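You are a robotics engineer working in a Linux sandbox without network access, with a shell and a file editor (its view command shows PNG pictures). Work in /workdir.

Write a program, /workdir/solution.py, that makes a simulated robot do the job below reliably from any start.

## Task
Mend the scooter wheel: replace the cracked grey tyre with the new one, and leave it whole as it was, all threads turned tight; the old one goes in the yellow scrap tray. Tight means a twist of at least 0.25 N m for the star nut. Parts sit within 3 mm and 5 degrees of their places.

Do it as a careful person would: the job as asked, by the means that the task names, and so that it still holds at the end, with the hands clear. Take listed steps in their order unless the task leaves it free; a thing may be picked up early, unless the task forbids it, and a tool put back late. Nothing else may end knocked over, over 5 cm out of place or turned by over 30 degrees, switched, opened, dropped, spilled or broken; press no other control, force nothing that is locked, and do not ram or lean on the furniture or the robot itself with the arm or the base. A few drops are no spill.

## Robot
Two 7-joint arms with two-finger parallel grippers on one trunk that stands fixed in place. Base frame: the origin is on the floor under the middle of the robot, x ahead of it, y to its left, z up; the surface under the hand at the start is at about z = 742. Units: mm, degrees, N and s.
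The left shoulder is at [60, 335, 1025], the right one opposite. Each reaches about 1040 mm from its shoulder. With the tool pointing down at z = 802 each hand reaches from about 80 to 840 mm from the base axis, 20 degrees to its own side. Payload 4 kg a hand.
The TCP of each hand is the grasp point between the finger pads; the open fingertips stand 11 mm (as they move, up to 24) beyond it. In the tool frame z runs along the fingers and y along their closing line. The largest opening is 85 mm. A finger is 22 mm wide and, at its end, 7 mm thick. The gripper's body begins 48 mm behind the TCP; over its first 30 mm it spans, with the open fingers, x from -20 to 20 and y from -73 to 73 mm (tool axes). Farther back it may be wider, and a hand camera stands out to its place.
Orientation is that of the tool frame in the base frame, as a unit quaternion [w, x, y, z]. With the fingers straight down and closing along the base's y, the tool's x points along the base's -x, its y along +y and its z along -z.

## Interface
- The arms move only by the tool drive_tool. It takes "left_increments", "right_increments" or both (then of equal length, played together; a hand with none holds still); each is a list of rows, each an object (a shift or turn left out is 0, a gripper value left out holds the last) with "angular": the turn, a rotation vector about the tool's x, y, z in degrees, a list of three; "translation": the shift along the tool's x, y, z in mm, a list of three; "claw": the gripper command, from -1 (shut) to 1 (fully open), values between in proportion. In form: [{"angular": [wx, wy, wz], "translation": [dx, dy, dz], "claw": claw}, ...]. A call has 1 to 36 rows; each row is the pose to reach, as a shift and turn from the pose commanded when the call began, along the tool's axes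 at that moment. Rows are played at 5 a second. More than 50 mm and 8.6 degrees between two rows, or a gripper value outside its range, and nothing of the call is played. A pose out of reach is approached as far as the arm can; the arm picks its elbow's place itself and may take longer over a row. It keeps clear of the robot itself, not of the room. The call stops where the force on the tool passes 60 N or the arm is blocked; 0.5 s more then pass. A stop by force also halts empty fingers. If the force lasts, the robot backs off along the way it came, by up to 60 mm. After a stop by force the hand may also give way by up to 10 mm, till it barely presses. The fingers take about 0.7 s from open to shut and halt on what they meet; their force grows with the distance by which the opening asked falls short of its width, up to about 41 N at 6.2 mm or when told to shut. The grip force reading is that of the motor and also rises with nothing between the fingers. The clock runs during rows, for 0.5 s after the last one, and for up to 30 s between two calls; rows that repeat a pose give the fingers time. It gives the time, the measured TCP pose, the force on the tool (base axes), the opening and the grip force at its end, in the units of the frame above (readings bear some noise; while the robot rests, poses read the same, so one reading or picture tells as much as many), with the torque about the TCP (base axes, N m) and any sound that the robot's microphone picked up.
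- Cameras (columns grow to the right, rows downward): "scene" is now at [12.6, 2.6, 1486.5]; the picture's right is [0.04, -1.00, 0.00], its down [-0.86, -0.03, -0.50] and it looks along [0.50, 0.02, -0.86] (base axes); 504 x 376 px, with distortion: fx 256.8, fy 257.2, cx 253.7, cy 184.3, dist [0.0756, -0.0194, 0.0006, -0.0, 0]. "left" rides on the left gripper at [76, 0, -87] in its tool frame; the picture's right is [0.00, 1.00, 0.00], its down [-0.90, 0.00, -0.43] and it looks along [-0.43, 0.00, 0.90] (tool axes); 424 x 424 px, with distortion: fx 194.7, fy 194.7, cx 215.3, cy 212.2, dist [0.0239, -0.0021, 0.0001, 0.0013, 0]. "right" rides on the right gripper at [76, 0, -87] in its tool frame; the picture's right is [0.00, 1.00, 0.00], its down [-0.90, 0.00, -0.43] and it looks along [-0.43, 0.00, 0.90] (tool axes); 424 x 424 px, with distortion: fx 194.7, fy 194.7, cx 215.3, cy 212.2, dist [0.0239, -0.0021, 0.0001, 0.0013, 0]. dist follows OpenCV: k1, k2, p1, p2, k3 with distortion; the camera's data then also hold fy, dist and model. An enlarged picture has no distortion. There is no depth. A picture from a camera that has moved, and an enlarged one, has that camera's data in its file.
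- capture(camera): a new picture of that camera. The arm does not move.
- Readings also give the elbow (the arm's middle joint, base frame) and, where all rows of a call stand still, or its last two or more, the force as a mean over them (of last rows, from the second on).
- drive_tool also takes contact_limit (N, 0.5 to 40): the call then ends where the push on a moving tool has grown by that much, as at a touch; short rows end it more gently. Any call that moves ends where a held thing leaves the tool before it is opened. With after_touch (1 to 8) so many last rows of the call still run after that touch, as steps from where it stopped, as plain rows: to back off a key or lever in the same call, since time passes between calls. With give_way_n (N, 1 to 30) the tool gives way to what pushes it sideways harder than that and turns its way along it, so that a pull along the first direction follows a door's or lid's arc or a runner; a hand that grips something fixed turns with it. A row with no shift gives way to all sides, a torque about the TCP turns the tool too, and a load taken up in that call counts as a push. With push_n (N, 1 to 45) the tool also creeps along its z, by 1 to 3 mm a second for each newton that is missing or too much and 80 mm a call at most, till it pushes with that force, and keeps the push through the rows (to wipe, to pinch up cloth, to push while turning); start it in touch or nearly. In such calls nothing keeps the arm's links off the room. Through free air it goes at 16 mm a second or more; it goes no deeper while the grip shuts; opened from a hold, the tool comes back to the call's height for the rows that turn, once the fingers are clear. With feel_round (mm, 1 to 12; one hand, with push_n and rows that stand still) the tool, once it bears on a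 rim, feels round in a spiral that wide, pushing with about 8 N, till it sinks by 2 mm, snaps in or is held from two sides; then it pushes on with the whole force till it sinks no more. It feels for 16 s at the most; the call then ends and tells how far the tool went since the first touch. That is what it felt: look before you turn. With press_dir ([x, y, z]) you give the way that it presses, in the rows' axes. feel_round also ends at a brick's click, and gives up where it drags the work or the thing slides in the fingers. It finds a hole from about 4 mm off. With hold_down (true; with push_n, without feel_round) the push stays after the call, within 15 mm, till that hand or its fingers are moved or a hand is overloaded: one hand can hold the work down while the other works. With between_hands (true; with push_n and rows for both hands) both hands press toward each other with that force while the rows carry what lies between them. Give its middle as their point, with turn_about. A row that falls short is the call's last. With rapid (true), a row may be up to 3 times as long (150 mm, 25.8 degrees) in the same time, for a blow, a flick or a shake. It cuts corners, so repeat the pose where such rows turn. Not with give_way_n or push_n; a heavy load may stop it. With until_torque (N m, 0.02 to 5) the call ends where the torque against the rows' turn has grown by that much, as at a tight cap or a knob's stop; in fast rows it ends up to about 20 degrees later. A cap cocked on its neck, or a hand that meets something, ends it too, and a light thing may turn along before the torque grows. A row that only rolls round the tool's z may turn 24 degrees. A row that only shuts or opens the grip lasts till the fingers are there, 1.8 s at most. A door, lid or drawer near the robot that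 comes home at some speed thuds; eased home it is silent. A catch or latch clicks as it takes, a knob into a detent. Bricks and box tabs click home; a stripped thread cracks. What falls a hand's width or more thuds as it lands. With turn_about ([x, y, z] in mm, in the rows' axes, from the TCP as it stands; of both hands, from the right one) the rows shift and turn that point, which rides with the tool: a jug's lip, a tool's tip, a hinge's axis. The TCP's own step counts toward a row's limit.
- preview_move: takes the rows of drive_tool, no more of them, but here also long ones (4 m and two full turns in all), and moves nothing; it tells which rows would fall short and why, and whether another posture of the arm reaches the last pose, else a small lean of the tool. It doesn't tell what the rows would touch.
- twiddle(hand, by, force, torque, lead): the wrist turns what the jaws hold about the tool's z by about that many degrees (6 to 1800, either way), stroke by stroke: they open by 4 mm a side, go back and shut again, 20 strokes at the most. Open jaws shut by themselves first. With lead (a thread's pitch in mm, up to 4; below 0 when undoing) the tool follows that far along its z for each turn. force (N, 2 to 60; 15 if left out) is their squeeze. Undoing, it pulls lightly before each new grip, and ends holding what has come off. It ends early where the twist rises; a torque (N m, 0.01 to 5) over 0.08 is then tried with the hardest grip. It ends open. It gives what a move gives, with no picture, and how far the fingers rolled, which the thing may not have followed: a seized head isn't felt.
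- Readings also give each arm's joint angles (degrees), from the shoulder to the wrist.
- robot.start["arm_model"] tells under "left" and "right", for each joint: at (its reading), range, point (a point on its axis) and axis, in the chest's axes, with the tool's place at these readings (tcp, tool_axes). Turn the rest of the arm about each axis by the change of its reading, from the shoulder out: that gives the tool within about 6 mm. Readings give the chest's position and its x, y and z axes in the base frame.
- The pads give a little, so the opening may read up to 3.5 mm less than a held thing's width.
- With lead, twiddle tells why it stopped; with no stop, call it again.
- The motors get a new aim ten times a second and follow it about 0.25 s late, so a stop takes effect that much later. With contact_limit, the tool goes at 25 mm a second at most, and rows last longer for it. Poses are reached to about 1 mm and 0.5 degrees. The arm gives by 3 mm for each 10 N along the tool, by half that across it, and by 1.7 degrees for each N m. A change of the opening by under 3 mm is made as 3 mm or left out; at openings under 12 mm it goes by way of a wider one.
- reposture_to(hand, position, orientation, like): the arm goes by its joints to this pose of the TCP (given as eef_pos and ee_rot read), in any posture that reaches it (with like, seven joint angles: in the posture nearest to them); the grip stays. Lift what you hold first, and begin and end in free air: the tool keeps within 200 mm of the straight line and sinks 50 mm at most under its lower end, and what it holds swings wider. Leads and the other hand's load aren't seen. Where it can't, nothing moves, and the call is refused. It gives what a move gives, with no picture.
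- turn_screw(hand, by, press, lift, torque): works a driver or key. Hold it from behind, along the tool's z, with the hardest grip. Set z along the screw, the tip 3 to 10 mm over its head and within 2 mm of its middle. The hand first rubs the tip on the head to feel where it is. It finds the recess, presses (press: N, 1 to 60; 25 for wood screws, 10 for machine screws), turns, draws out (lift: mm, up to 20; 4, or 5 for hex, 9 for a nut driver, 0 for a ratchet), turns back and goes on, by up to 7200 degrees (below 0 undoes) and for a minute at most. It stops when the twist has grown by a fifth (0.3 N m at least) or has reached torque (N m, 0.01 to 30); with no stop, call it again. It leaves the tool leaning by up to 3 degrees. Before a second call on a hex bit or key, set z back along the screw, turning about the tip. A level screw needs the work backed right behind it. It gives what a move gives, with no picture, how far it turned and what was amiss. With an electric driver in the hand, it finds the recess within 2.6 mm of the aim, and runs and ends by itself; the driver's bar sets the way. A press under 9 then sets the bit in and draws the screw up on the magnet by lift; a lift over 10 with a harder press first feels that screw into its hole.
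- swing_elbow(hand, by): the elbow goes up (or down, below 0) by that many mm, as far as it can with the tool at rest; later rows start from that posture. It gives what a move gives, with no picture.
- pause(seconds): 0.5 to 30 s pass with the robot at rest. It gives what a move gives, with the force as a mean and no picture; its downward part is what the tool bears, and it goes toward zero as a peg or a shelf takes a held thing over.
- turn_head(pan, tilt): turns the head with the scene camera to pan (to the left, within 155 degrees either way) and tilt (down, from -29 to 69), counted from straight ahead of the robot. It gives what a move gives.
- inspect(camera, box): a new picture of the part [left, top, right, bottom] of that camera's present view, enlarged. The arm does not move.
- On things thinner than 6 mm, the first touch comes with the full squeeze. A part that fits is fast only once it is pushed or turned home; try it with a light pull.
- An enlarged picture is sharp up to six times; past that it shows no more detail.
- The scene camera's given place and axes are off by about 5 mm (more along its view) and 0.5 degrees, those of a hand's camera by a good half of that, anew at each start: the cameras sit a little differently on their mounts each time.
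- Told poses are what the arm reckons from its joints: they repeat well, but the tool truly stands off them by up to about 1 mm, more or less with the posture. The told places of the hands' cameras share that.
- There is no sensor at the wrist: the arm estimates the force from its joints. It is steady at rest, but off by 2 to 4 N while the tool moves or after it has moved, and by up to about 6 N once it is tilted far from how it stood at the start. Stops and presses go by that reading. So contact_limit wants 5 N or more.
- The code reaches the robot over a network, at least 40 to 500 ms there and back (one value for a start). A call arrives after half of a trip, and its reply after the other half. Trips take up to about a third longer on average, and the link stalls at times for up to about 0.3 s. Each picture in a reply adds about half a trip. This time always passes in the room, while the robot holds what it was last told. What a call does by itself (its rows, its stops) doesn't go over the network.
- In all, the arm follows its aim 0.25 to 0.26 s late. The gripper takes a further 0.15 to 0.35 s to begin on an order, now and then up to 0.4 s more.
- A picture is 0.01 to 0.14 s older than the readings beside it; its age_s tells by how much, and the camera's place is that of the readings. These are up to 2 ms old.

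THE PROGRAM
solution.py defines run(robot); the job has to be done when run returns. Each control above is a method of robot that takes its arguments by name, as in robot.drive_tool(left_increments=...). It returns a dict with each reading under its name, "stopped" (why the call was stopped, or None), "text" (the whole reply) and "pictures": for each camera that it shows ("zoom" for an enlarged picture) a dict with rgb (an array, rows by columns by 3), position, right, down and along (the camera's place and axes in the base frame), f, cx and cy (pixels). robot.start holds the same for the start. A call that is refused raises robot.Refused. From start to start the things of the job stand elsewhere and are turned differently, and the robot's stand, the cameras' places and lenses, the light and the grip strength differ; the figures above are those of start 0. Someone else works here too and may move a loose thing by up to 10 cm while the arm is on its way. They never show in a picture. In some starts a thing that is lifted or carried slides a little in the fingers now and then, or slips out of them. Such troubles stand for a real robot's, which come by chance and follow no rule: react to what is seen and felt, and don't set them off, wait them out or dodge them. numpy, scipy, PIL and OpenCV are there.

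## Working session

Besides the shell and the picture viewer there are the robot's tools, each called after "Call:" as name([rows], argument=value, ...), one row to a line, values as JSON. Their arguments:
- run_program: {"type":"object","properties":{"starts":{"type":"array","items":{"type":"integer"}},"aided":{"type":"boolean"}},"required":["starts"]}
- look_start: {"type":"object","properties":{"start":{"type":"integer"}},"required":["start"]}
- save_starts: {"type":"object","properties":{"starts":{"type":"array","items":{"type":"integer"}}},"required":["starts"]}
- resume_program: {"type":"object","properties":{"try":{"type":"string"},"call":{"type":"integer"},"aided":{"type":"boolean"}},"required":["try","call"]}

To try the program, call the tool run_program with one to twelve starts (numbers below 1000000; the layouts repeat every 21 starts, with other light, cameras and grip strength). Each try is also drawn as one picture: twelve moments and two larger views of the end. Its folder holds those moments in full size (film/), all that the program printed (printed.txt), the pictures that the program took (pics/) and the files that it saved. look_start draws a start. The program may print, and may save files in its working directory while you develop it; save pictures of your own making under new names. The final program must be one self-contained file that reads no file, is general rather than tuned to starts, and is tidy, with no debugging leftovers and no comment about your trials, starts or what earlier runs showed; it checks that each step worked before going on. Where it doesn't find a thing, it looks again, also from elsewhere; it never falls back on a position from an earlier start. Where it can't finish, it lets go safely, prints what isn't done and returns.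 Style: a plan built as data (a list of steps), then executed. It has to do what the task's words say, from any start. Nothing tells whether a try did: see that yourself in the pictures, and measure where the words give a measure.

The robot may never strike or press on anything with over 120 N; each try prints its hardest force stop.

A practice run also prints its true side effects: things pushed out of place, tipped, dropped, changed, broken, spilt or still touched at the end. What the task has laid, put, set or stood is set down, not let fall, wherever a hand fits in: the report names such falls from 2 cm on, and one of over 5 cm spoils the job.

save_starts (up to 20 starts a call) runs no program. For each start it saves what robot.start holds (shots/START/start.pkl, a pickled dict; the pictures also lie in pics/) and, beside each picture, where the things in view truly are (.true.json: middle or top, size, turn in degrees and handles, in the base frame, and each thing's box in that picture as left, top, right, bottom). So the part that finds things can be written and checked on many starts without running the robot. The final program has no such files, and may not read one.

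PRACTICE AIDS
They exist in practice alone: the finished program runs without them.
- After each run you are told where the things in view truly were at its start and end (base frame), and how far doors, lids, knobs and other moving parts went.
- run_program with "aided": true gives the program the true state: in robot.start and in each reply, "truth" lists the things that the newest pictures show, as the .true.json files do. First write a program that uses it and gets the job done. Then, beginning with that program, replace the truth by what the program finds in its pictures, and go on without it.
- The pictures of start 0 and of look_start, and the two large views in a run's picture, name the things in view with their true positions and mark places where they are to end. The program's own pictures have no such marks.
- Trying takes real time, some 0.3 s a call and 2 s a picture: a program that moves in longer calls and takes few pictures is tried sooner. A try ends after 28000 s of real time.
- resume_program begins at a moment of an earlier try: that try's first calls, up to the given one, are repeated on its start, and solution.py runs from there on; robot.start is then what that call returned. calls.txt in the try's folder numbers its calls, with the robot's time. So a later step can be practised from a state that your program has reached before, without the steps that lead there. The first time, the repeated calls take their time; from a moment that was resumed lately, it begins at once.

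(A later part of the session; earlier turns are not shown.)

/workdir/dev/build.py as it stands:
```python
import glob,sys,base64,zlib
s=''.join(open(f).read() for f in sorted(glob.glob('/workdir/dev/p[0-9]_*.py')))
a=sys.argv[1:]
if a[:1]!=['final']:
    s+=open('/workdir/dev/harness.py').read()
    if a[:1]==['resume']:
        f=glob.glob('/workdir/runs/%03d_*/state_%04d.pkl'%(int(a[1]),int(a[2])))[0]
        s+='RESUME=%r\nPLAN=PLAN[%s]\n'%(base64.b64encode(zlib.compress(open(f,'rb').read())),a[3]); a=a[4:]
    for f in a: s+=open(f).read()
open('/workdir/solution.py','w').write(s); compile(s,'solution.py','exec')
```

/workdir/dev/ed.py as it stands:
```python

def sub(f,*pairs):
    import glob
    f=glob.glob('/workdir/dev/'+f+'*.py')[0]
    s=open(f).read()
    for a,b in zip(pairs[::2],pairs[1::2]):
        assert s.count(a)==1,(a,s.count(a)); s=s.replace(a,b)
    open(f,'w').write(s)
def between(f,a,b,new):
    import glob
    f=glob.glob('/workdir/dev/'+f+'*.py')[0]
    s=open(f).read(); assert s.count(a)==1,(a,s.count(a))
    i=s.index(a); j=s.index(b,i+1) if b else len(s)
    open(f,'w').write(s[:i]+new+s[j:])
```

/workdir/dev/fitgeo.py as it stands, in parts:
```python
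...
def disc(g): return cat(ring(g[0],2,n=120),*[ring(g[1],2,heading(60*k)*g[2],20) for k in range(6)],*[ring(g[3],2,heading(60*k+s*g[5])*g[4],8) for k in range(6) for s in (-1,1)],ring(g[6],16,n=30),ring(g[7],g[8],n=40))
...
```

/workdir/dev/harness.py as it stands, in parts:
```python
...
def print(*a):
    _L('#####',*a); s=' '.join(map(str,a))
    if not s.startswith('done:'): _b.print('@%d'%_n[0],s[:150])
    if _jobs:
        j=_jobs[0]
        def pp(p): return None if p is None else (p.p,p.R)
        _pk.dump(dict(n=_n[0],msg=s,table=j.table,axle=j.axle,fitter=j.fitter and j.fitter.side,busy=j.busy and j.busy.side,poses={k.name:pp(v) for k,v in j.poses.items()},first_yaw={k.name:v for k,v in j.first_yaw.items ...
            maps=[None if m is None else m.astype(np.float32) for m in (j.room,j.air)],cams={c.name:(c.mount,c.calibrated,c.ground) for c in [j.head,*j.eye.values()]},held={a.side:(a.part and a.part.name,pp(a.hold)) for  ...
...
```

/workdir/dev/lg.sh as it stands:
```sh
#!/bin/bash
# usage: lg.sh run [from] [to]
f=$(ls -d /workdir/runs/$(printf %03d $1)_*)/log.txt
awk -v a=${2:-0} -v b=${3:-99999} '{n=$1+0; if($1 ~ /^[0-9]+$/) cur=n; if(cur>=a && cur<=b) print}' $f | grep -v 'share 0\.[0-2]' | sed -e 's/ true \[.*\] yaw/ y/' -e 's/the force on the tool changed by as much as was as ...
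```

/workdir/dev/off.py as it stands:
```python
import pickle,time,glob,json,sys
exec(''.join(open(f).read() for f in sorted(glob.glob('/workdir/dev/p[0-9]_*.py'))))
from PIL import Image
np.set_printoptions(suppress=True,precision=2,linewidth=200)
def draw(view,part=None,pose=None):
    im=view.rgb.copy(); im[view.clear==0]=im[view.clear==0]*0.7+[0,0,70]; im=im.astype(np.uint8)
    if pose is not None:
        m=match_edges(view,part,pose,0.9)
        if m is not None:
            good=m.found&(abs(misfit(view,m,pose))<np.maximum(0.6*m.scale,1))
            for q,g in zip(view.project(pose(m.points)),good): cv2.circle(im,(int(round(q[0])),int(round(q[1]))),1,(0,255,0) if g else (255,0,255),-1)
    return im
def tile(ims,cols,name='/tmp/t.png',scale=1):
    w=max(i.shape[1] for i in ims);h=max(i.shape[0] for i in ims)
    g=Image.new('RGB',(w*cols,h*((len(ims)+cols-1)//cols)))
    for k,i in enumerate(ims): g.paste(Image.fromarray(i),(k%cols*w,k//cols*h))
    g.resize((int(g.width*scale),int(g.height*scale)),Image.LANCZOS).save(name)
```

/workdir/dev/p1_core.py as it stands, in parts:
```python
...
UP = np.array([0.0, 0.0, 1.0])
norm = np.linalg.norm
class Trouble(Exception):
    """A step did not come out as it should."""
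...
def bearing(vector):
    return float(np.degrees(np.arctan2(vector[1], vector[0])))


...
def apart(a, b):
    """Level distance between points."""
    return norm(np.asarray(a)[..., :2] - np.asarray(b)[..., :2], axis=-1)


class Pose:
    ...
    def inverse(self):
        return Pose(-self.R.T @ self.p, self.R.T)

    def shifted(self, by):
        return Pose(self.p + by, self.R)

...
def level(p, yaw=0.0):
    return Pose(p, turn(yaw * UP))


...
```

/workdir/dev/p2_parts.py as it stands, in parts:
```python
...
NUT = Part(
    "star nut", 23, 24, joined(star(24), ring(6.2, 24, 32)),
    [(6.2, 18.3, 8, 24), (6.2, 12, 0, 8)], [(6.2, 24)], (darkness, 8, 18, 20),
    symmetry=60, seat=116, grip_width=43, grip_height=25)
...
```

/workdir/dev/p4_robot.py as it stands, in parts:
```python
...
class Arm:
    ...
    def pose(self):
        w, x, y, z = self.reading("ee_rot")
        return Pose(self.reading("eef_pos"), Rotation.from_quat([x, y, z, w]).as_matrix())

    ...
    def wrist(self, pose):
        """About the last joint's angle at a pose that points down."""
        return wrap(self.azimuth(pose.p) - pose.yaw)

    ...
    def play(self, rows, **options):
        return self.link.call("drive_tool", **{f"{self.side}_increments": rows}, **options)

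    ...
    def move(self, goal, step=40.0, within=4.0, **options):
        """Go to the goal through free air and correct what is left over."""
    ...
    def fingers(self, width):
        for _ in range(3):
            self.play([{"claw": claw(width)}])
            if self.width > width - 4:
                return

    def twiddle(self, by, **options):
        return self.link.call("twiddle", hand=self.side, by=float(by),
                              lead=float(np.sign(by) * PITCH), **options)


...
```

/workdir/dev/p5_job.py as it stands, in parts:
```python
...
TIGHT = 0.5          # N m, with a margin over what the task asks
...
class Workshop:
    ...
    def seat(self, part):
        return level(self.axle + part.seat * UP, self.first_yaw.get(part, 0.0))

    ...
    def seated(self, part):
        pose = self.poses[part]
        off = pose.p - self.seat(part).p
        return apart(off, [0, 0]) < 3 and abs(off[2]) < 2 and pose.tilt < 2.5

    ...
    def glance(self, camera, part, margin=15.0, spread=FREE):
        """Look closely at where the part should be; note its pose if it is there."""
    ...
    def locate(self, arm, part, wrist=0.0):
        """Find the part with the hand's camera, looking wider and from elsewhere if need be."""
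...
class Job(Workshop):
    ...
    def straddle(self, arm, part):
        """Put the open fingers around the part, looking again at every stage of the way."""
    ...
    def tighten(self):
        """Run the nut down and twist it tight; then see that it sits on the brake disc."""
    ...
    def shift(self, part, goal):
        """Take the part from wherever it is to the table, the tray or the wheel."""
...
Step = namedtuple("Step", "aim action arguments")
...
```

```bash
cd /workdir/dev && cat > x1.py <<'E'
def exp(self):
    arm=self.fitter
    self.straddle(arm,NUT)
    arm.fingers(0)
    for k in range(10):
        arm.play([{"angular":[0,0,1.5]},{"angular":[0,0,1.5]}])
        self.glance(self.eye[arm],NUT)
    arm.fingers(60); arm.fingers(0)
    arm.play([{"angular":[0,0,2.0*k]} for k in range(1,15)],until_torque=0.4)
    self.glance(self.eye[arm],NUT)
    arm.fingers(60); arm.fingers(0)
    for k in range(10):
        arm.play([{"angular":[0,0,-1.5]},{"angular":[0,0,-1.5]}])
        self.glance(self.eye[arm],NUT)
PLAN=[Step('x',exp,())]
E
python build.py resume 15 302 12: x1.py
```

```text
(no output)
```

Call:
resume_program(try="015_start0", call=302, aided=true)

```text
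start 0: the program ran to its end; ended at 895 s after 60 calls; force stops 0; side effects: sw nut is still touched; picture: runs/016_start0/film.png
truly, at the start (base frame, mm): new tyre middle [521.0, 294.0, 764.0], turned -161.0 degrees; outer rim half middle [660.0, 45.0, 820.0], turned -87.0 degrees; brake disc middle [660.0, 45.0, 850.0], turned -87.0 degrees; star nut middle [660.0, 45.0, 870.0], turned -87.0 degrees; cracked grey tyre middle [660.0, 45.0, 797.0], turned -87.0 degrees; yellow scrap tray top [669.0, -305.0, 746.0], turned 93.0 degrees; yellow scrap tray middle [669.0, -305.0, 757.0], turned -87.0 degrees
truly, at the end (base frame, mm): new tyre middle [661.0, 45.0, 797.0], turned 179.0 degrees; outer rim half middle [660.0, 45.0, 820.0], turned -86.0 degrees; brake disc middle [661.0, 45.0, 850.0], turned -84.0 degrees; star nut middle [660.0, 45.0, 870.0], turned 41.0 degrees; cracked grey tyre middle [686.0, -311.0, 768.0], turned -117.0 degrees; yellow scrap tray top [670.0, -305.0, 746.0], turned 93.0 degrees; yellow scrap tray middle [670.0, -305.0, 757.0], turned -87.0 degrees; leaflet middle [814.0, 437.0, 875.0], turned -99.0 degrees
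```

```bash
cd /workdir/dev && W=330 ./lg.sh 16 312 | sed -e 's/\[[^]]*\]//g' -e 's/J347 [-0-9]* [-0-9]*//' -e 's/exp.glance star nut//'
```

```text
    312 exp/straddle/glance star nut  yaw -150.3 tilt 0.2 share 0.99 ERR  y 30.0 tilt 0
313 t854 exp/straddle/sink l  yaw -30.3 tilt 0.3 F  Tz -0.06 w 69.1 g 0.0  4
    314 exp/straddle/glance star nut  yaw -150.4 tilt 1.3 share 1.00 ERR  y 30.0 tilt 0
315 t855 exp/straddle/sink l  yaw -30.3 tilt 0.4 F  Tz -0.11 w 69.1 g 0.0  4
316 t857 exp/fingers l  yaw -30.4 tilt 0.4 F  Tz 0.25 w 43.2 g 41.2  4
317 t858 exp l  yaw -31.0 tilt 0.4 F  Tz 0.4 w 43.2 g 40.2  5
    318   yaw -150.5 tilt 3.4 share 0.94 ERR  y 30.0 tilt 0
319 t860 exp l  yaw -32.6 tilt 0.4 F  Tz 0.29 w 43.2 g 40.2  6
    320   yaw -150.7 tilt 3.6 share 0.93 ERR  y 29.0 tilt 0
321 t861 exp l  yaw -34.4 tilt 0.4 F  Tz 0.42 w 42.8 g 38.6  8
    322   yaw -150.5 tilt 1.6 share 0.96 ERR  y 29.0 tilt 0
323 t863 exp l  yaw -35.5 tilt 0.4 F  Tz 0.4 w 42.8 g 38.9  9
    324   yaw -150.8 tilt 2.9 share 0.96 ERR  y 29.0 tilt 0
325 t864 exp l  yaw -37.5 tilt 0.4 F  Tz 0.3 w 42.4 g 36.7  11
    326   yaw -150.8 tilt 2.5 share 0.96 ERR  y 29.0 tilt 0
327 t866 exp l  yaw -38.9 tilt 0.5 F  Tz 0.23 w 42.4 g 36.2  12
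    328   yaw -150.5 tilt 6.2 share 0.91 ERR  y 29.0 tilt 0
329 t867 exp l  yaw -40.3 tilt 0.4 F  Tz 0.5 w 42.0 g 35.5  13
    330   yaw -150.3 tilt 5.9 share 0.93 ERR  y 29.0 tilt 0
331 t868 exp l  yaw -41.5 tilt 0.4 F  Tz 0.7 w 41.5 g 34.5  14
    332   yaw -150.3 tilt 5.9 share 0.94 ERR  y 29.0 tilt 0
333 t870 exp l  yaw -42.8 tilt 0.5 F  Tz 0.71 w 41.5 g 34.0  16
    334   yaw -150.7 tilt 6.0 share 0.93 ERR  y 29.0 tilt 0
335 t871 exp l  yaw -44.1 tilt 0.4 F  Tz 0.86 w 41.5 g 33.8  17
    336   yaw -152.4 tilt 6.8 share 0.91 ERR  y 28.0 tilt 0
337 t873 exp/fingers l  yaw -45.4 tilt 0.4 F  Tz -0.01 w 60.4 g 0.1  18
338 t875 exp/fingers l  yaw -45.3 tilt 0.4 F  Tz 0.07 w 41.5 g 40.0  18
339 t876 exp l  yaw -45.9 tilt 0.2 F  Tz -0.21 w 41.5 g 40.2  18 stopped in row 2: the torque grew by the amount asked
    340   yaw -152.6 tilt 6.1 share 0.94 ERR  y 27.0 tilt 0
341 t878 exp/fingers l  yaw -45.2 tilt 0.3 F  Tz -0.07 w 60.4 g 0.1  18
342 t880 exp/fingers l  yaw -45.2 tilt 0.3 F  Tz 0.01 w 41.5 g 39.6  18
343 t881 exp l  yaw -45.0 tilt 0.3 F  Tz -0.86 w 41.5 g 40.0  18
    344   yaw -152.5 tilt 6.1 share 0.95 ERR  y 27.0 tilt 0
345 t883 exp l  yaw -43.4 tilt 0.3 F  Tz -0.65 w 41.2 g 39.8  16
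    346   yaw -150.8 tilt 5.7 share 0.91 ERR  y 29.0 tilt 0
347 t884 exp l  yaw -41.8 tilt 0.3 F  Tz -0.43 w 41.5 g 39.8  15
    348   yaw -149.5 tilt 5.8 share 0.94 ERR  y 30.0 tilt 0
349 t886 exp l  yaw -40.1 tilt 0.3 F  Tz -0.38 w 41.5 g 39.7  13
    350   yaw -147.9 tilt 5.6 share 0.93 ERR  y 32.0 tilt 0
351 t887 exp l  yaw -38.4 tilt 0.3 F  Tz -0.36 w 41.5 g 39.6  12
    352   yaw -146.4 tilt 5.6 share 0.96 ERR  y 33.0 tilt 0
353 t888 exp l  yaw -36.8 tilt 0.3 F  Tz -0.43 w 41.5 g 40.6  10
    354   yaw -144.8 tilt 5.7 share 0.95 ERR  y 35.0 tilt 0
355 t890 exp l  yaw -35.4 tilt 0.4 F  Tz -0.17 w 41.5 g 40.0  9
    356   yaw -143.5 tilt 5.9 share 0.94 ERR  y 36.0 tilt 0
357 t891 exp l  yaw -33.8 tilt 0.2 F  Tz 0.05 w 41.5 g 39.8  7
    358   yaw -142.3 tilt 5.6 share 0.93 ERR  y 38.0 tilt 0
359 t893 exp l  yaw -32.2 tilt 0.2 F  Tz 0.0 w 41.5 g 40.5  6
    360   yaw -140.6 tilt 6.0 share 0.88 ERR  y 39.0 tilt 0
361 t894 exp l  yaw -31.0 tilt 0.2 F  Tz -0.26 w 41.5 g 40.1  5
    362   yaw -139.1 tilt 5.7 share 0.91 ERR  y 41.0 tilt 0
##### done: x
mounts ) array()] cpu 1.0798698500000001
```

```bash
cd /workdir/dev && W=200 ./lg.sh 16 0 312; sed -n 296,303p ../runs/016_start0/calls.txt;  sed -n 296,303p ../runs/015_start0/calls.txt
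```

```text
306 t846 exp/straddle/fingers l [661.1 45.3 926.3] yaw -22.3 tilt 0.7 F [-1.1 -0.6 -1.2] Tz -0.1 w 85.2 g 0.0 J347 -1 36 -3
307 t848 hover/travel/move l [659.8 44.8 915.6] yaw -34.4 tilt 0.2 F [-1.0 -0.4 1.5] Tz -0.19 w 85.2 g 0.1 J347 -3 39 8
    308 straddle/locate/glance star nut [659.93  44.73 857.75] yaw -150.3 tilt 0.3 share 1.00 ERR [-0.1 -0.2 -0.2] y 30.0 tilt 0
309 t849 exp/straddle/fingers l [660.1 44.7 916.6] yaw -34.4 tilt 0.1 F [-0.8 0.0 1.2] Tz -0.2 w 69.1 g 0.1 J347 -3 38 8
310 t850 straddle/travel/move l [660.1 44.8 916.4] yaw -30.3 tilt 0.2 F [-0.2 -0.1 -0.2] Tz -0.07 w 69.1 g 0.0 J347 -2 38 4
311 t851 straddle/travel/move l [659.0 45.1 906.9] yaw -30.3 tilt 0.2 F [-0.2 -0.4 -0.3] Tz -0.18 w 69.1 g 0.0 J347 -2 41 4
    312 exp/straddle/glance star nut [659.94  44.91 857.34] yaw -150.3 tilt 0.2 share 0.99 ERR [-0.1 -0.  -0.7] y 30.0 tilt 0
296 735.0 s twiddle
297 797.7 s twiddle
298 838.8 s twiddle
299 839.7 s drive_tool
300 840.6 s drive_tool
301 843.3 s drive_tool
302 843.5 s inspect
303 843.8 s capture
296 735.2 s twiddle
297 796.4 s twiddle
298 838.9 s twiddle
299 839.8 s drive_tool
300 840.8 s drive_tool
301 843.5 s drive_tool
302 843.7 s inspect
303 846.2 s drive_tool
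```

```bash
cd /workdir/dev && python - <<'E'
from ed import *
between('p5','    def tighten(self','    def shift(self','''    def tighten(self):
        """Run the nut down and twist it tight; then see that it sits on the brake disc."""
        arm, why = self.fitter, None
        self.straddle(arm, NUT)
        for _ in range(6):
            why = why or arm.twiddle(1080, torque=TIGHT)["stopped"]
        arm.move(arm.pose.shifted(30 * UP))
        self.poses[NUT] = self.seat(NUT)
        self.locate(arm, NUT, arm.wrist(arm.pose))
        if "rose to the torque" not in (why or "") or not self.seated(NUT):
            raise Trouble(f"the star nut is not tight ({why})")

''')
E
python build.py
```

```text
(no output)
```

Call:
run_program(starts=[1,2,3,4,5,19], aided=true)

```text
start 1: the program ran to its end; ended at 777 s after 272 calls; force stops 0; side effects: none; picture: runs/017_start1/film.png
truly, at the start (base frame, mm): new tyre middle [727.0, 113.0, 768.0], turned -109.0 degrees; outer rim half middle [710.0, -143.0, 823.0], turned -96.0 degrees; brake disc middle [710.0, -143.0, 854.0], turned -96.0 degrees; star nut middle [710.0, -143.0, 874.0], turned -96.0 degrees; cracked grey tyre middle [710.0, -143.0, 801.0], turned -96.0 degrees; yellow scrap tray top [662.0, -490.0, 750.0], turned 84.0 degrees
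truly, at the end (base frame, mm): new tyre middle [710.0, -143.0, 801.0], turned -126.0 degrees; outer rim half middle [710.0, -143.0, 823.0], turned -97.0 degrees; brake disc middle [711.0, -143.0, 854.0], turned -96.0 degrees; star nut middle [710.0, -143.0, 874.0], turned 7.0 degrees; cracked grey tyre middle [658.0, -488.0, 772.0], turned -127.0 degrees; yellow scrap tray top [662.0, -490.0, 750.0], turned 84.0 degrees
@27 trouble (measure the wheel): the views of the brake disc disagree

start 2: the program ran to its end; ended at 823 s after 269 calls; force stops 0; side effects: none; picture: runs/017_start2/film.png
truly, at the start (base frame, mm): new tyre middle [509.0, 434.0, 766.0], turned 106.0 degrees; outer rim half middle [665.0, 174.0, 822.0], turned -85.0 degrees; brake disc middle [665.0, 174.0, 852.0], turned -85.0 degrees; star nut middle [665.0, 174.0, 872.0], turned -85.0 degrees; cracked grey tyre middle [665.0, 174.0, 799.0], turned -85.0 degrees; yellow scrap tray top [685.0, -175.0, 748.0], turned 95.0 degrees; yellow scrap tray middle [685.0, -175.0, 759.0], turned -85.0 degrees
truly, at the end (base frame, mm): new tyre middle [664.0, 174.0, 799.0], turned 78.0 degrees; outer rim half middle [664.0, 174.0, 822.0], turned -85.0 degrees; brake disc middle [665.0, 174.0, 852.0], turned -85.0 degrees; star nut middle [665.0, 174.0, 872.0], turned -148.0 degrees; cracked grey tyre middle [686.0, -180.0, 770.0], turned -109.0 degrees; yellow scrap tray top [685.0, -176.0, 748.0], turned 95.0 degrees
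@42 trouble (take off the star nut): the left hand cannot reach [664. 174. 904.]

start 3: the program ran to its end; ended at 814 s after 292 calls; force stops 0; side effects: none; picture: runs/017_start3/film.png
truly, at the start (base frame, mm): new tyre middle [552.0, 428.0, 762.0], turned -150.0 degrees; outer rim half middle [717.0, 186.0, 818.0], turned -81.0 degrees; brake disc middle [717.0, 186.0, 849.0], turned -81.0 degrees; star nut middle [717.0, 186.0, 869.0], turned -81.0 degrees; cracked grey tyre middle [717.0, 186.0, 795.0], turned -81.0 degrees; yellow scrap tray top [761.0, -162.0, 745.0], turned 99.0 degrees
truly, at the end (base frame, mm): new tyre middle [717.0, 186.0, 795.0], turned -173.0 degrees; outer rim half middle [718.0, 186.0, 818.0], turned -81.0 degrees; brake disc middle [718.0, 185.0, 849.0], turned -81.0 degrees; star nut middle [717.0, 186.0, 869.0], turned 45.0 degrees; cracked grey tyre middle [759.0, -161.0, 766.0], turned -124.0 degrees; yellow scrap tray top [762.0, -162.0, 745.0], turned 99.0 degrees

start 4: the program ran to its end; ended at 490 s after 181 calls; force stops 0; side effects: none; picture: runs/017_start4/film.png
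truly, at the start (base frame, mm): new tyre middle [635.0, 404.0, 771.0], turned -33.0 degrees; outer rim half middle [664.0, 27.0, 826.0], turned -88.0 degrees; brake disc middle [664.0, 27.0, 857.0], turned -88.0 degrees; star nut middle [664.0, 27.0, 877.0], turned -88.0 degrees; cracked grey tyre middle [664.0, 27.0, 804.0], turned -88.0 degrees; yellow scrap tray top [663.0, -324.0, 753.0], turned 92.0 degrees
truly, at the end (base frame, mm): new tyre middle [635.0, 404.0, 771.0], turned -33.0 degrees; outer rim half middle [664.0, 27.0, 826.0], turned -88.0 degrees; brake disc middle [597.0, 119.0, 809.0], turned -117.0 degrees; star nut middle [444.0, 26.0, 761.0], turned -126.0 degrees; cracked grey tyre middle [664.0, 26.0, 804.0], turned -88.0 degrees; yellow scrap tray top [663.0, -324.0, 753.0], turned 92.0 degrees
@76 trouble (take off the brake disc): stopped in row 7 (left hand): the held thing left the tool; the commanded pose is now the measured one
@111 trouble (take off the brake disc): the brake disc is not to be found
@146 trouble (take off the brake disc): the brake disc is not to be found
@181 trouble (take off the brake disc): the brake disc is not to be found
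@181 not done: take off the brake disc; take off the outer rim half; put the cracked tyre in the scrap tray; fit the new tyre; refit the outer rim half; re

start 5: the program ran to its end; ended at 791 s after 259 calls; force stops 0; side effects: none; picture: runs/017_start5/film.png
truly, at the start (base frame, mm): new tyre middle [612.0, 166.0, 758.0], turned 45.0 degrees; outer rim half middle [687.0, -123.0, 814.0], turned -100.0 degrees; brake disc middle [687.0, -123.0, 844.0], turned -100.0 degrees; star nut middle [687.0, -123.0, 864.0], turned -100.0 degrees; cracked grey tyre middle [687.0, -123.0, 791.0], turned -100.0 degrees; yellow scrap tray top [615.0, -465.0, 740.0], turned 80.0 degrees
truly, at the end (base frame, mm): new tyre middle [686.0, -122.0, 791.0], turned 21.0 degrees; outer rim half middle [686.0, -122.0, 814.0], turned -97.0 degrees; brake disc middle [687.0, -122.0, 844.0], turned -100.0 degrees; star nut middle [687.0, -123.0, 864.0], turned 14.0 degrees; cracked grey tyre middle [611.0, -464.0, 762.0], turned -131.0 degrees; yellow scrap tray top [615.0, -465.0, 740.0], turned 80.0 degrees
@212 trouble (start the star nut): the star nut has moved

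start 19: the program ran to its end; ended at 882 s after 269 calls; force stops 0; side effects: none; picture: runs/017_start19/film.png
truly, at the start (base frame, mm): new tyre middle [592.0, 346.0, 757.0], turned 108.0 degrees; outer rim half middle [709.0, 65.0, 812.0], turned -86.0 degrees; brake disc middle [709.0, 65.0, 843.0], turned -87.0 degrees; star nut middle [709.0, 65.0, 863.0], turned -86.0 degrees; cracked grey tyre middle [709.0, 65.0, 790.0], turned -86.0 degrees; yellow scrap tray top [721.0, -285.0, 739.0], turned 94.0 degrees
truly, at the end (base frame, mm): new tyre middle [710.0, 65.0, 790.0], turned 84.0 degrees; outer rim half middle [709.0, 65.0, 812.0], turned -87.0 degrees; brake disc middle [710.0, 64.0, 843.0], turned -87.0 degrees; star nut middle [709.0, 65.0, 863.0], turned -24.0 degrees; cracked grey tyre middle [722.0, -286.0, 761.0], turned -114.0 degrees; yellow scrap tray top [721.0, -285.0, 739.0], turned 94.0 degrees
```

```bash
cd /workdir/dev && cat > lg.sh <<'E'
#!/bin/bash
# usage: lg.sh run_start [from] [to]
r=${1%_*}; s=${1#*_}
f=$(ls -d /workdir/runs/$(printf %03d $r)_start$s)/log.txt
awk -v a=${2:-0} -v b=${3:-99999} '{n=$1+0; if($1 ~ /^[0-9]+$/) cur=n; if(cur>=a && cur<=b) print}' $f | grep -v "share 0\.[0-${S:-2}]" | sed -e 's/ true \[.*\] yaw/ y/' -e 's/the force on the tool changed by as much as was asked/TOUCH/' -e 's/ (left hand)//' -e 's/ (right hand)//' -e 's/, / /g' | cut -c1-${W:-220}
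E
sed -i "s#'/workdir/runs/%03d_\*/state_%04d.pkl'%(int(a\[1\]),int(a\[2\]))#'/workdir/runs/%03d_start%s/state_%04d.pkl'%(int(a[1].split('_')[0]),a[1].split('_')[1],int(a[2]))#" build.py; grep state_ build.py
./lg.sh 17_4 68 84; echo; ./lg.sh 17_1 0 27; echo; ./lg.sh 17_2 38 48
```

```text
        f=glob.glob('/workdir/runs/%03d_start%s/state_%04d.pkl'%(int(a[1].split('_')[0]),a[1].split('_')[1],int(a[2])))[0]
68 t350 straddle/travel/move l [663.8 27.2 893.6] yaw -26.3 tilt 0.1 F [-0.4 -0.8 0.1] Tz -0.06 w 60.1 g 0.1 J347 -11 36 -4
    69 take/straddle/glance brake disc [663.94  27.1  850.04] yaw 31.9 tilt 0.1 share 0.94 ERR [-0.1  0.1  1. ] y -88.0 tilt 0
70 t352 take/straddle/sink l [663.8 26.6 877.3] yaw -26.8 tilt 0.3 F [0.3 -1.9 1.0] Tz 0.02 w 60.1 g 0.1 J347 -11 38 -3
    71 take/straddle/glance brake disc [663.85  27.07 849.79] yaw 31.9 tilt 0.1 share 0.95 ERR [-0.2  0.1  0.8] y -88.0 tilt 0
72 t354 take/straddle/sink l [663.9 27.4 877.3] yaw -26.3 tilt 0.3 F [0.0 -2.4 1.0] Tz 0.01 w 60.1 g 0.0 J347 -11 38 -4
73 t356 shift/take/fingers l [663.9 27.3 877.2] yaw -26.3 tilt 0.3 F [-0.2 -2.1 1.4] Tz -0.05 w 33.8 g 37.5 J347 -11 38 -4
74 t358 shift/take/move l [663.4 27.4 915.9] yaw -26.3 tilt 0.3 F [0.9 -0.5 -1.3] Tz -0.05 w 33.8 g 37.5 J347 -11 33 -4
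    75 take/check_hold/glance brake disc [663.48  27.25 888.23] yaw 31.9 tilt 0.1 share 0.97 ERR [-0.5  0.2  1.2] y -88.0 tilt 0
76 t361 set_down/travel/move l [566.0 153.5 914.6] yaw -26.2 tilt 0.1 F [0.0 -0.4 -0.3] Tz -0.08 w 0.0 g 28.8 J347 -13 79 0 stopped in row 7: the held thing left the tool
##### trouble (take off the brake disc): stopped in row 7: the held thing left the tool; the commanded pose is now the measured one
77 t363 take/straddle/fingers l [566.0 153.7 914.5] yaw -26.3 tilt 0.3 F [0.3 -0.3 -0.6] Tz -0.1 w 85.0 g 0.1 J347 -13 78 0
78 t364 hover/travel/move l [565.6 153.4 862.1] yaw -19.1 tilt 0.3 F [0.3 -0.3 -0.3] Tz -0.13 w 85.0 g 0.0 J347 -10 83 -6
84 t372 hover/travel/move l [566.8 153.6 932.4] yaw -109.3 tilt 0.2 F [0.8 -1.2 0.4] Tz -0.06 w 85.0 g 0.0 J347 -34 76 73

1 t8 find_wheel/swing_to l [259.3 570.3 1072.1] yaw 50.3 tilt 0.1 F [0.6 -0.7 0.5] Tz 0.03 w 85.1 g 0.1 J347 11 101 0
2 t16 find_wheel/swing_to r [259.8 -569.8 1071.6] yaw -50.3 tilt 0.1 F [-0.1 0.2 0.6] Tz -0.18 w 85.1 g 0.0 J347 -9 101 0
    5 find_wheel/find brake disc [ 705.95 -152.31  842.15] yaw 22.9 tilt 0.1 share 0.75 ERR [-4.  -9.3 -3.8] y -96.0 tilt 0
    5 find_wheel/find brake disc [ 673.01 -138.77  842.08] yaw 29.5 tilt 0.0 share 0.30 ERR [-37.    4.2  -3.9] y -96.0 tilt 0
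##### done: find the wheel
6 t22 hover/travel/move r [706.4 -152.5 928.4] yaw 15.3 tilt 0.3 F [-1.1 -1.4 0.2] Tz -0.01 w 85.1 g 0.0 J347 -28 33 -8
14 t29 hover/travel/move r [685.8 -158.1 1000.1] yaw -74.7 tilt 0.1 F [0.4 0.6 0.3] Tz -0.04 w 85.1 g 0.1 J347 -17 31 -94
    15 locate/glance/find brake disc [ 709.53 -142.32  846.45] yaw 24.0 tilt 0.1 share 0.74 ERR [-0.5  0.7  0.5] y -96.0 tilt 0
16 t35 hover/travel/move r [705.3 -145.0 943.9] yaw 87.2 tilt 0.3 F [-1.0 0.0 -0.4] Tz -0.05 w 85.1 g 0.1 J347 -37 30 62
17 t37 hover/travel/move r [709.2 -143.0 928.7] yaw 131.0 tilt 0.3 F [-0.8 -0.3 0.4] Tz -0.05 w 85.1 g 0.1 J347 -44 31 103
    18 measure_wheel/views_around/glance brake disc [ 711.2  -143.62  846.3 ] yaw 23.9 tilt 0.2 share 0.72 ERR [ 1.2 -0.6  0.3] y -96.0 tilt 0
    18 views_around/glance/find brake disc [ 711.2  -143.62  846.3 ] yaw 23.9 tilt 0.2 share 0.73 ERR [ 1.2 -0.6  0.3] y -96.0 tilt 0
19 t43 hover/travel/move r [710.9 -143.1 930.0] yaw -32.3 tilt 0.4 F [0.2 -0.4 -0.1] Tz -0.04 w 85.1 g 0.1 J347 -22 28 -54
20 t45 hover/travel/move r [710.9 -143.9 928.1] yaw -99.1 tilt 0.1 F [0.3 0.1 -1.0] Tz 0.01 w 85.1 g 0.1 J347 -14 30 -119
    21 measure_wheel/views_around/glance brake disc [ 709.97 -142.05  846.61] yaw 24.0 tilt 0.1 share 0.71 ERR [-0.   0.9  0.6] y -96.0 tilt 0
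    21 views_around/glance/find brake disc [ 709.97 -142.05  846.61] yaw 24.0 tilt 0.1 share 0.71 ERR [-0.   0.9  0.6] y -96.0 tilt 0
22 t50 hover/travel/move r [690.8 -147.3 979.0] yaw 16.2 tilt 0.3 F [-0.4 0.5 0.6] Tz -0.05 w 85.1 g 0.1 J347 -31 32 -8
    23 measure_wheel/views_around/glance brake disc [ 709.76 -143.75  846.23] yaw 23.9 tilt 0.2 share 0.77 ERR [-0.3 -0.7  0.2] y -96.0 tilt 0
24 t51 hover/travel/move r [709.0 -143.5 928.7] yaw 16.2 tilt 0.3 F [0.4 0.4 1.2] Tz -0.01 w 85.1 g 0.0 J347 -30 30 -8
    25 measure_wheel/views_around/glance brake disc [ 710.07 -144.71  846.42] yaw 23.9 tilt 0.2 share 0.72 ERR [ 0.  -1.7  0.4] y -96.0 tilt 0
    25 views_around/glance/find brake disc [ 710.07 -144.71  846.42] yaw 23.9 tilt 0.2 share 0.72 ERR [ 0.  -1.7  0.4] y -96.0 tilt 0
26 t53 measure_wheel/move r [711.0 -144.3 888.8] yaw 15.6 tilt 0.4 F [-0.8 0.2 0.7] Tz -0.01 w 85.1 g 0.1 J347 -29 37 -10
27 t59 measure_wheel/sink r [710.1 -143.3 858.6] yaw 16.1 tilt 0.2 F [-0.8 0.0 0.8] Tz -0.03 w 85.1 g 0.5 J347 -29 39 -10 stopped in row 26: TOUCH
    18 measure_wheel/calibrate/<genexpr> brake disc [ 710.35 -143.18  845.12] yaw 23.8 tilt 0.0 share 0.74 
    21 measure_wheel/calibrate/<genexpr> brake disc [ 710.35 -143.18  845.12] yaw 23.8 tilt 0.0 share 0.72 
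    23 measure_wheel/calibrate/<genexpr> brake disc [ 710.35 -143.18  845.12] yaw 23.8 tilt 0.0 share 0.76 
    25 measure_wheel/calibrate/<genexpr> brake disc [ 710.35 -143.18  845.12] yaw 23.8 tilt 0.0 share 0.38 
##### trouble (measure the wheel): the views of the brake disc disagree

    38 take/straddle/glance star nut [664.06 174.22 858.91] yaw -25.1 tilt 0.3 share 0.98 ERR [-1.   0.3 -1.1] y -85.0 tilt 0
39 t83 take/straddle/sink l [663.7 174.2 883.7] yaw -25.3 tilt 0.3 F [0.0 1.1 -0.4] Tz 0.26 w 69.1 g 0.0 J347 -13 57 5
40 t147 take/unscrew/twiddle l [664.5 174.1 890.0] yaw 155.3 tilt 0.2 F [-0.1 0.3 -1.0] Tz -0.03 w 64.0 g 0.0 J347 31 57 -156 fingers rolled: -720.0 strokes: 5
41 t220 take/unscrew/twiddle l [664.9 173.8 894.8] yaw 164.8 tilt 0.7 F [-0.4 0.6 -0.6] Tz 0.05 w 64.0 g 0.0 J347 34 58 -164 fingers rolled: -730.0 strokes: 5
42 t290 take/unscrew/twiddle l [663.6 173.9 904.4] yaw 164.7 tilt 0.7 F [-0.5 0.2 -0.6] Tz 0.08 w 43.2 g 40.0 J347 35 58 -163 fingers rolled: -720.0 strokes: 5 stopped: it has come off its thread and is still held
##### trouble (take off the star nut): the left hand cannot reach [664. 174. 904.]
43 t296 set_down/travel/move l [445.1 173.7 906.3] yaw 0.1 tilt 0.5 F [0.2 0.6 -2.3] Tz 0.0 w 43.2 g 40.3 J347 -4 104 -24
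44 t298 set_down/travel/move l [443.6 173.8 787.7] yaw 0.2 tilt 0.7 F [0.8 0.9 -0.9] Tz 0.05 w 43.2 g 39.8 J347 -3 111 -25
    45 set_down/check_hold/glance star nut [442.42 174.46 758.2 ] yaw -1.4 tilt 0.9 share 1.00 ERR [-0.7  0.4 -0.8] y 119.0 tilt 1
46 t300 recover/set_down/sink l [445.7 173.9 778.0] yaw -0.3 tilt 1.3 F [0.3 0.9 -1.2] Tz 0.2 w 43.2 g 40.0 J347 -3 110 -24
47 t302 recover/set_down/sink l [445.1 173.7 773.2] yaw 0.2 tilt 1.3 F [0.1 0.9 -0.4] Tz 0.21 w 43.2 g 40.3 J347 -4 111 -24 stopped in row 8: TOUCH
48 t304 set_down/let_go/fingers l [445.1 173.7 773.2] yaw 0.2 tilt 1.3 F [0.3 0.7 -0.8] Tz 0.21 w 57.3 g 0.0 J347 -4 111 -24
```

View /workdir/runs/017_start4/film.png

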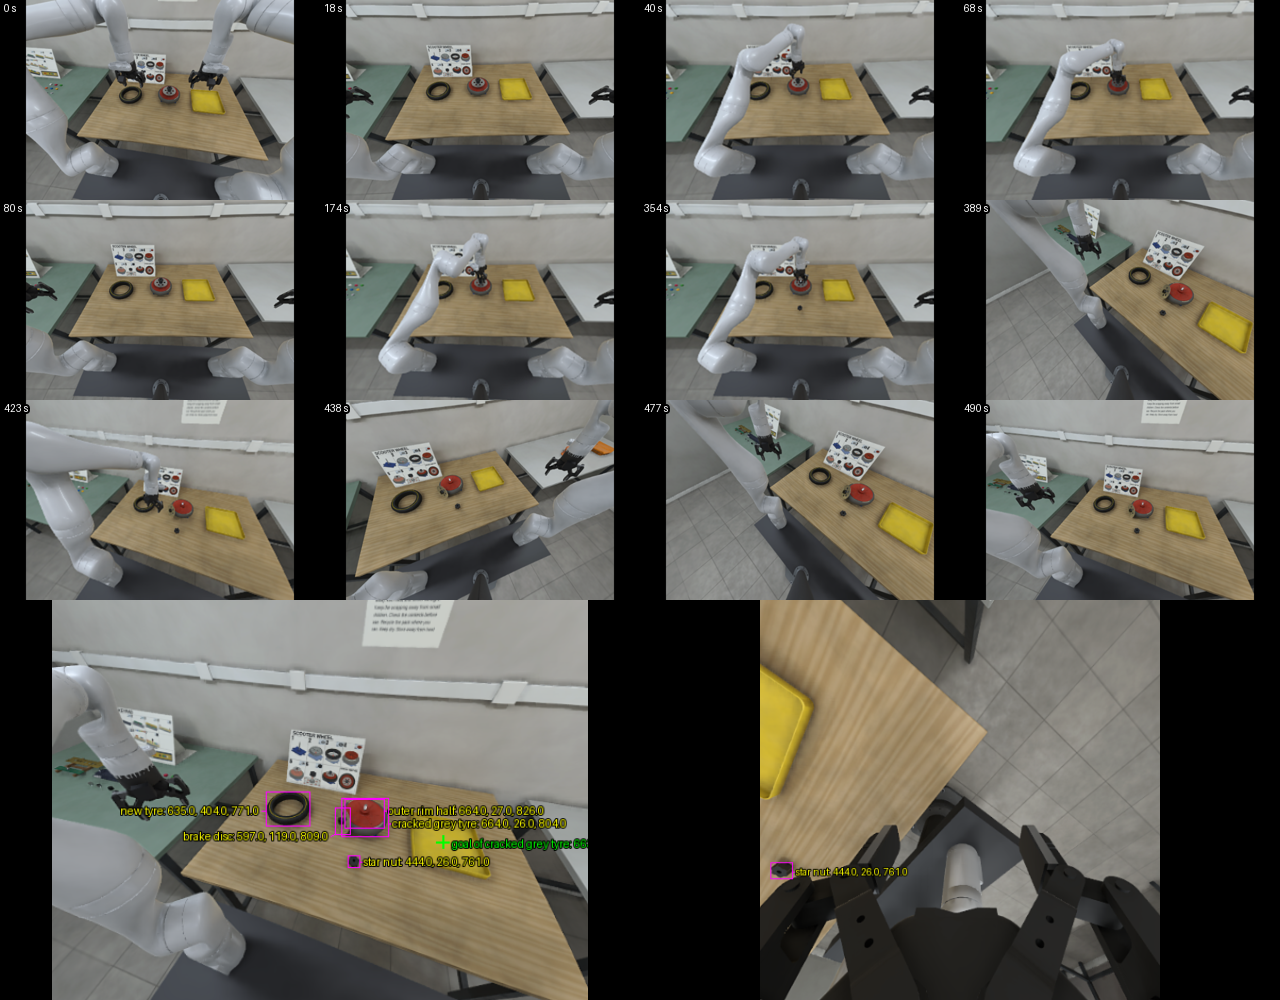

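```bash
cd /workdir/dev && cat > t4.py <<'E'
from off import *
for s in range(20):
    T={}
    for f in glob.glob(f'/workdir/shots/{s}/pics/*.true.json'):
        d=json.load(open(f)); d=d if isinstance(d,list) else d.get('things',d)
        for t in d:
            if 'centre' in t: T[t['name']]=t
    L=T.get('leaflet'); 
    if not L: print(s,'no leaflet',list(T)); continue
    P=level(L['centre'],L['yaw']).inverse(); h=np.array(L['size'][:2])/2
    def d(p): return norm(np.maximum(abs(P(p)[:2])-h,0))
    w=np.array(T['star nut']['centre']); n=np.array(T['new tyre']['centre'])
    print(s,'wheel',w[:2],'d %.0f'%d(w),'tyre',n[:2],'d %.0f'%d(n),'bearing %.0f dist %.0f'%(bearing(n-w),apart(n,w)),[k for k in T if k not in('leaflet','star nut','new tyre','brake disc','outer rim half','cracked grey tyre','yellow scrap tray')])
E
python t4.py; S=x ./lg.sh 17_1 6 14 2>/dev/null; sed -n 8,22p ../runs/017_start1/log.txt | cut -c1-130
```

```text
0 no leaflet ['new tyre', 'outer rim half', 'brake disc', 'star nut', 'cracked grey tyre', 'yellow scrap tray']
1 no leaflet ['new tyre', 'outer rim half', 'brake disc', 'star nut', 'cracked grey tyre']
2 no leaflet ['new tyre', 'outer rim half', 'brake disc', 'star nut', 'cracked grey tyre', 'yellow scrap tray']
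3 no leaflet ['new tyre', 'outer rim half', 'brake disc', 'star nut', 'cracked grey tyre']
4 no leaflet ['new tyre', 'outer rim half', 'brake disc', 'star nut', 'cracked grey tyre']
5 no leaflet ['new tyre', 'outer rim half', 'brake disc', 'star nut', 'cracked grey tyre']
6 no leaflet ['new tyre', 'outer rim half', 'brake disc', 'star nut', 'cracked grey tyre']
7 no leaflet ['new tyre', 'outer rim half', 'brake disc', 'star nut', 'cracked grey tyre']
8 no leaflet ['new tyre', 'outer rim half', 'brake disc', 'star nut', 'cracked grey tyre']
9 no leaflet ['new tyre', 'outer rim half', 'brake disc', 'star nut', 'cracked grey tyre']
10 no leaflet ['new tyre', 'outer rim half', 'brake disc', 'star nut', 'cracked grey tyre', 'yellow scrap tray']
11 no leaflet ['new tyre', 'outer rim half', 'brake disc', 'star nut', 'cracked grey tyre']
12 no leaflet ['new tyre', 'outer rim half', 'brake disc', 'star nut', 'cracked grey tyre']
13 no leaflet ['new tyre', 'outer rim half', 'brake disc', 'star nut', 'cracked grey tyre']
14 no leaflet ['new tyre', 'outer rim half', 'brake disc', 'star nut', 'cracked grey tyre', 'yellow scrap tray']
15 no leaflet ['new tyre', 'outer rim half', 'brake disc', 'star nut', 'cracked grey tyre', 'yellow scrap tray']
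16 no leaflet ['new tyre', 'outer rim half', 'brake disc', 'star nut', 'cracked grey tyre']
17 no leaflet ['new tyre', 'outer rim half', 'brake disc', 'star nut', 'cracked grey tyre']
18 no leaflet ['new tyre', 'outer rim half', 'brake disc', 'star nut', 'cracked grey tyre']
19 no leaflet ['new tyre', 'outer rim half', 'brake disc', 'star nut', 'cracked grey tyre']
6 t22 hover/travel/move r [706.4 -152.5 928.4] yaw 15.3 tilt 0.3 F [-1.1 -1.4 0.2] Tz -0.01 w 85.1 g 0.0 J347 -28 33 -8
14 t29 hover/travel/move r [685.8 -158.1 1000.1] yaw -74.7 tilt 0.1 F [0.4 0.6 0.3] Tz -0.04 w 85.1 g 0.1 J347 -17 31 -94
    8 locate/scan/find brake disc [ 692.44 -137.33  843.85] yaw 26.7 tilt 1.7 share 0.21 ERR [-17.4   5.9  -2.2] true [710.0, -143
    8 locate/scan/find brake disc [ 720.07 -146.92  844.8 ] yaw 4.6 tilt 2.2 share 0.27 ERR [ 9.9 -3.7 -1.2] true [710.0, -143.0, 
    8 locate/scan/find brake disc [ 702.   -169.34  841.18] yaw 7.8 tilt 3.6 share 0.27 ERR [ -7.9 -26.8  -4.8] true [710.0, -143.
    9 locate/scan/find brake disc [697.93  14.73 845.42] yaw 48.1 tilt 1.5 share 0.24 ERR [-12.  157.5  -0.6] true [710.0, -143.0,
    9 locate/scan/find brake disc [702.54  -7.51 838.2 ] yaw 40.9 tilt 1.2 share 0.23 ERR [ -7.3 135.4  -7.8] true [710.0, -143.0,
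    10 locate/scan/find brake disc [ 692.08 -137.03  844.9 ] yaw 52.8 tilt 1.0 share 0.25 ERR [-18.    6.1  -1.1] true [710.0, -14
    10 locate/scan/find brake disc [ 721.21 -146.34  845.6 ] yaw 3.0 tilt 2.9 share 0.25 ERR [10.9 -3.1 -0.4] true [710.0, -143.0,
    10 locate/scan/find brake disc [ 701.94 -169.06  841.38] yaw 7.4 tilt 3.6 share 0.24 ERR [ -8.  -26.6  -4.6] true [710.0, -143
    11 locate/scan/find brake disc [ 717.05 -132.27  744.92] yaw 17.6 tilt 1.5 share 0.19 ERR [   7.2   10.8 -101.1] true [710.0, 
    11 locate/scan/find brake disc [ 654.33 -128.29  749.  ] yaw 49.5 tilt 3.9 share 0.15 ERR [-56.   15.1 -97. ] true [710.0, -14
    11 locate/scan/find brake disc [ 678.24 -145.52  740.54] yaw 53.1 tilt 1.4 share 0.15 ERR [ -31.6   -2.6 -105.5] true [710.0, 
    12 locate/scan/find brake disc [ 613.44 -165.57  740.72] yaw 4.0 tilt 1.7 share 0.18 ERR [ -96.6  -22.8 -105.3] true [710.0, -
    12 locate/scan/find brake disc [ 640.93 -182.97  741.87] yaw 49.1 tilt 2.7 share 0.14 ERR [ -69.2  -40.3 -104.1] true [710.0, 
    12 locate/scan/find brake disc [ 618.96 -134.49  747.4 ] yaw 27.5 tilt 1.5 share 0.15 ERR [-91.1   8.3 -98.6] true [710.0, -14
    13 locate/scan/find brake disc [ 633.34 -123.45  743.74] yaw 24.2 tilt 3.0 share 0.13 ERR [ -76.6   20.  -102.3] true [710.0, 
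```

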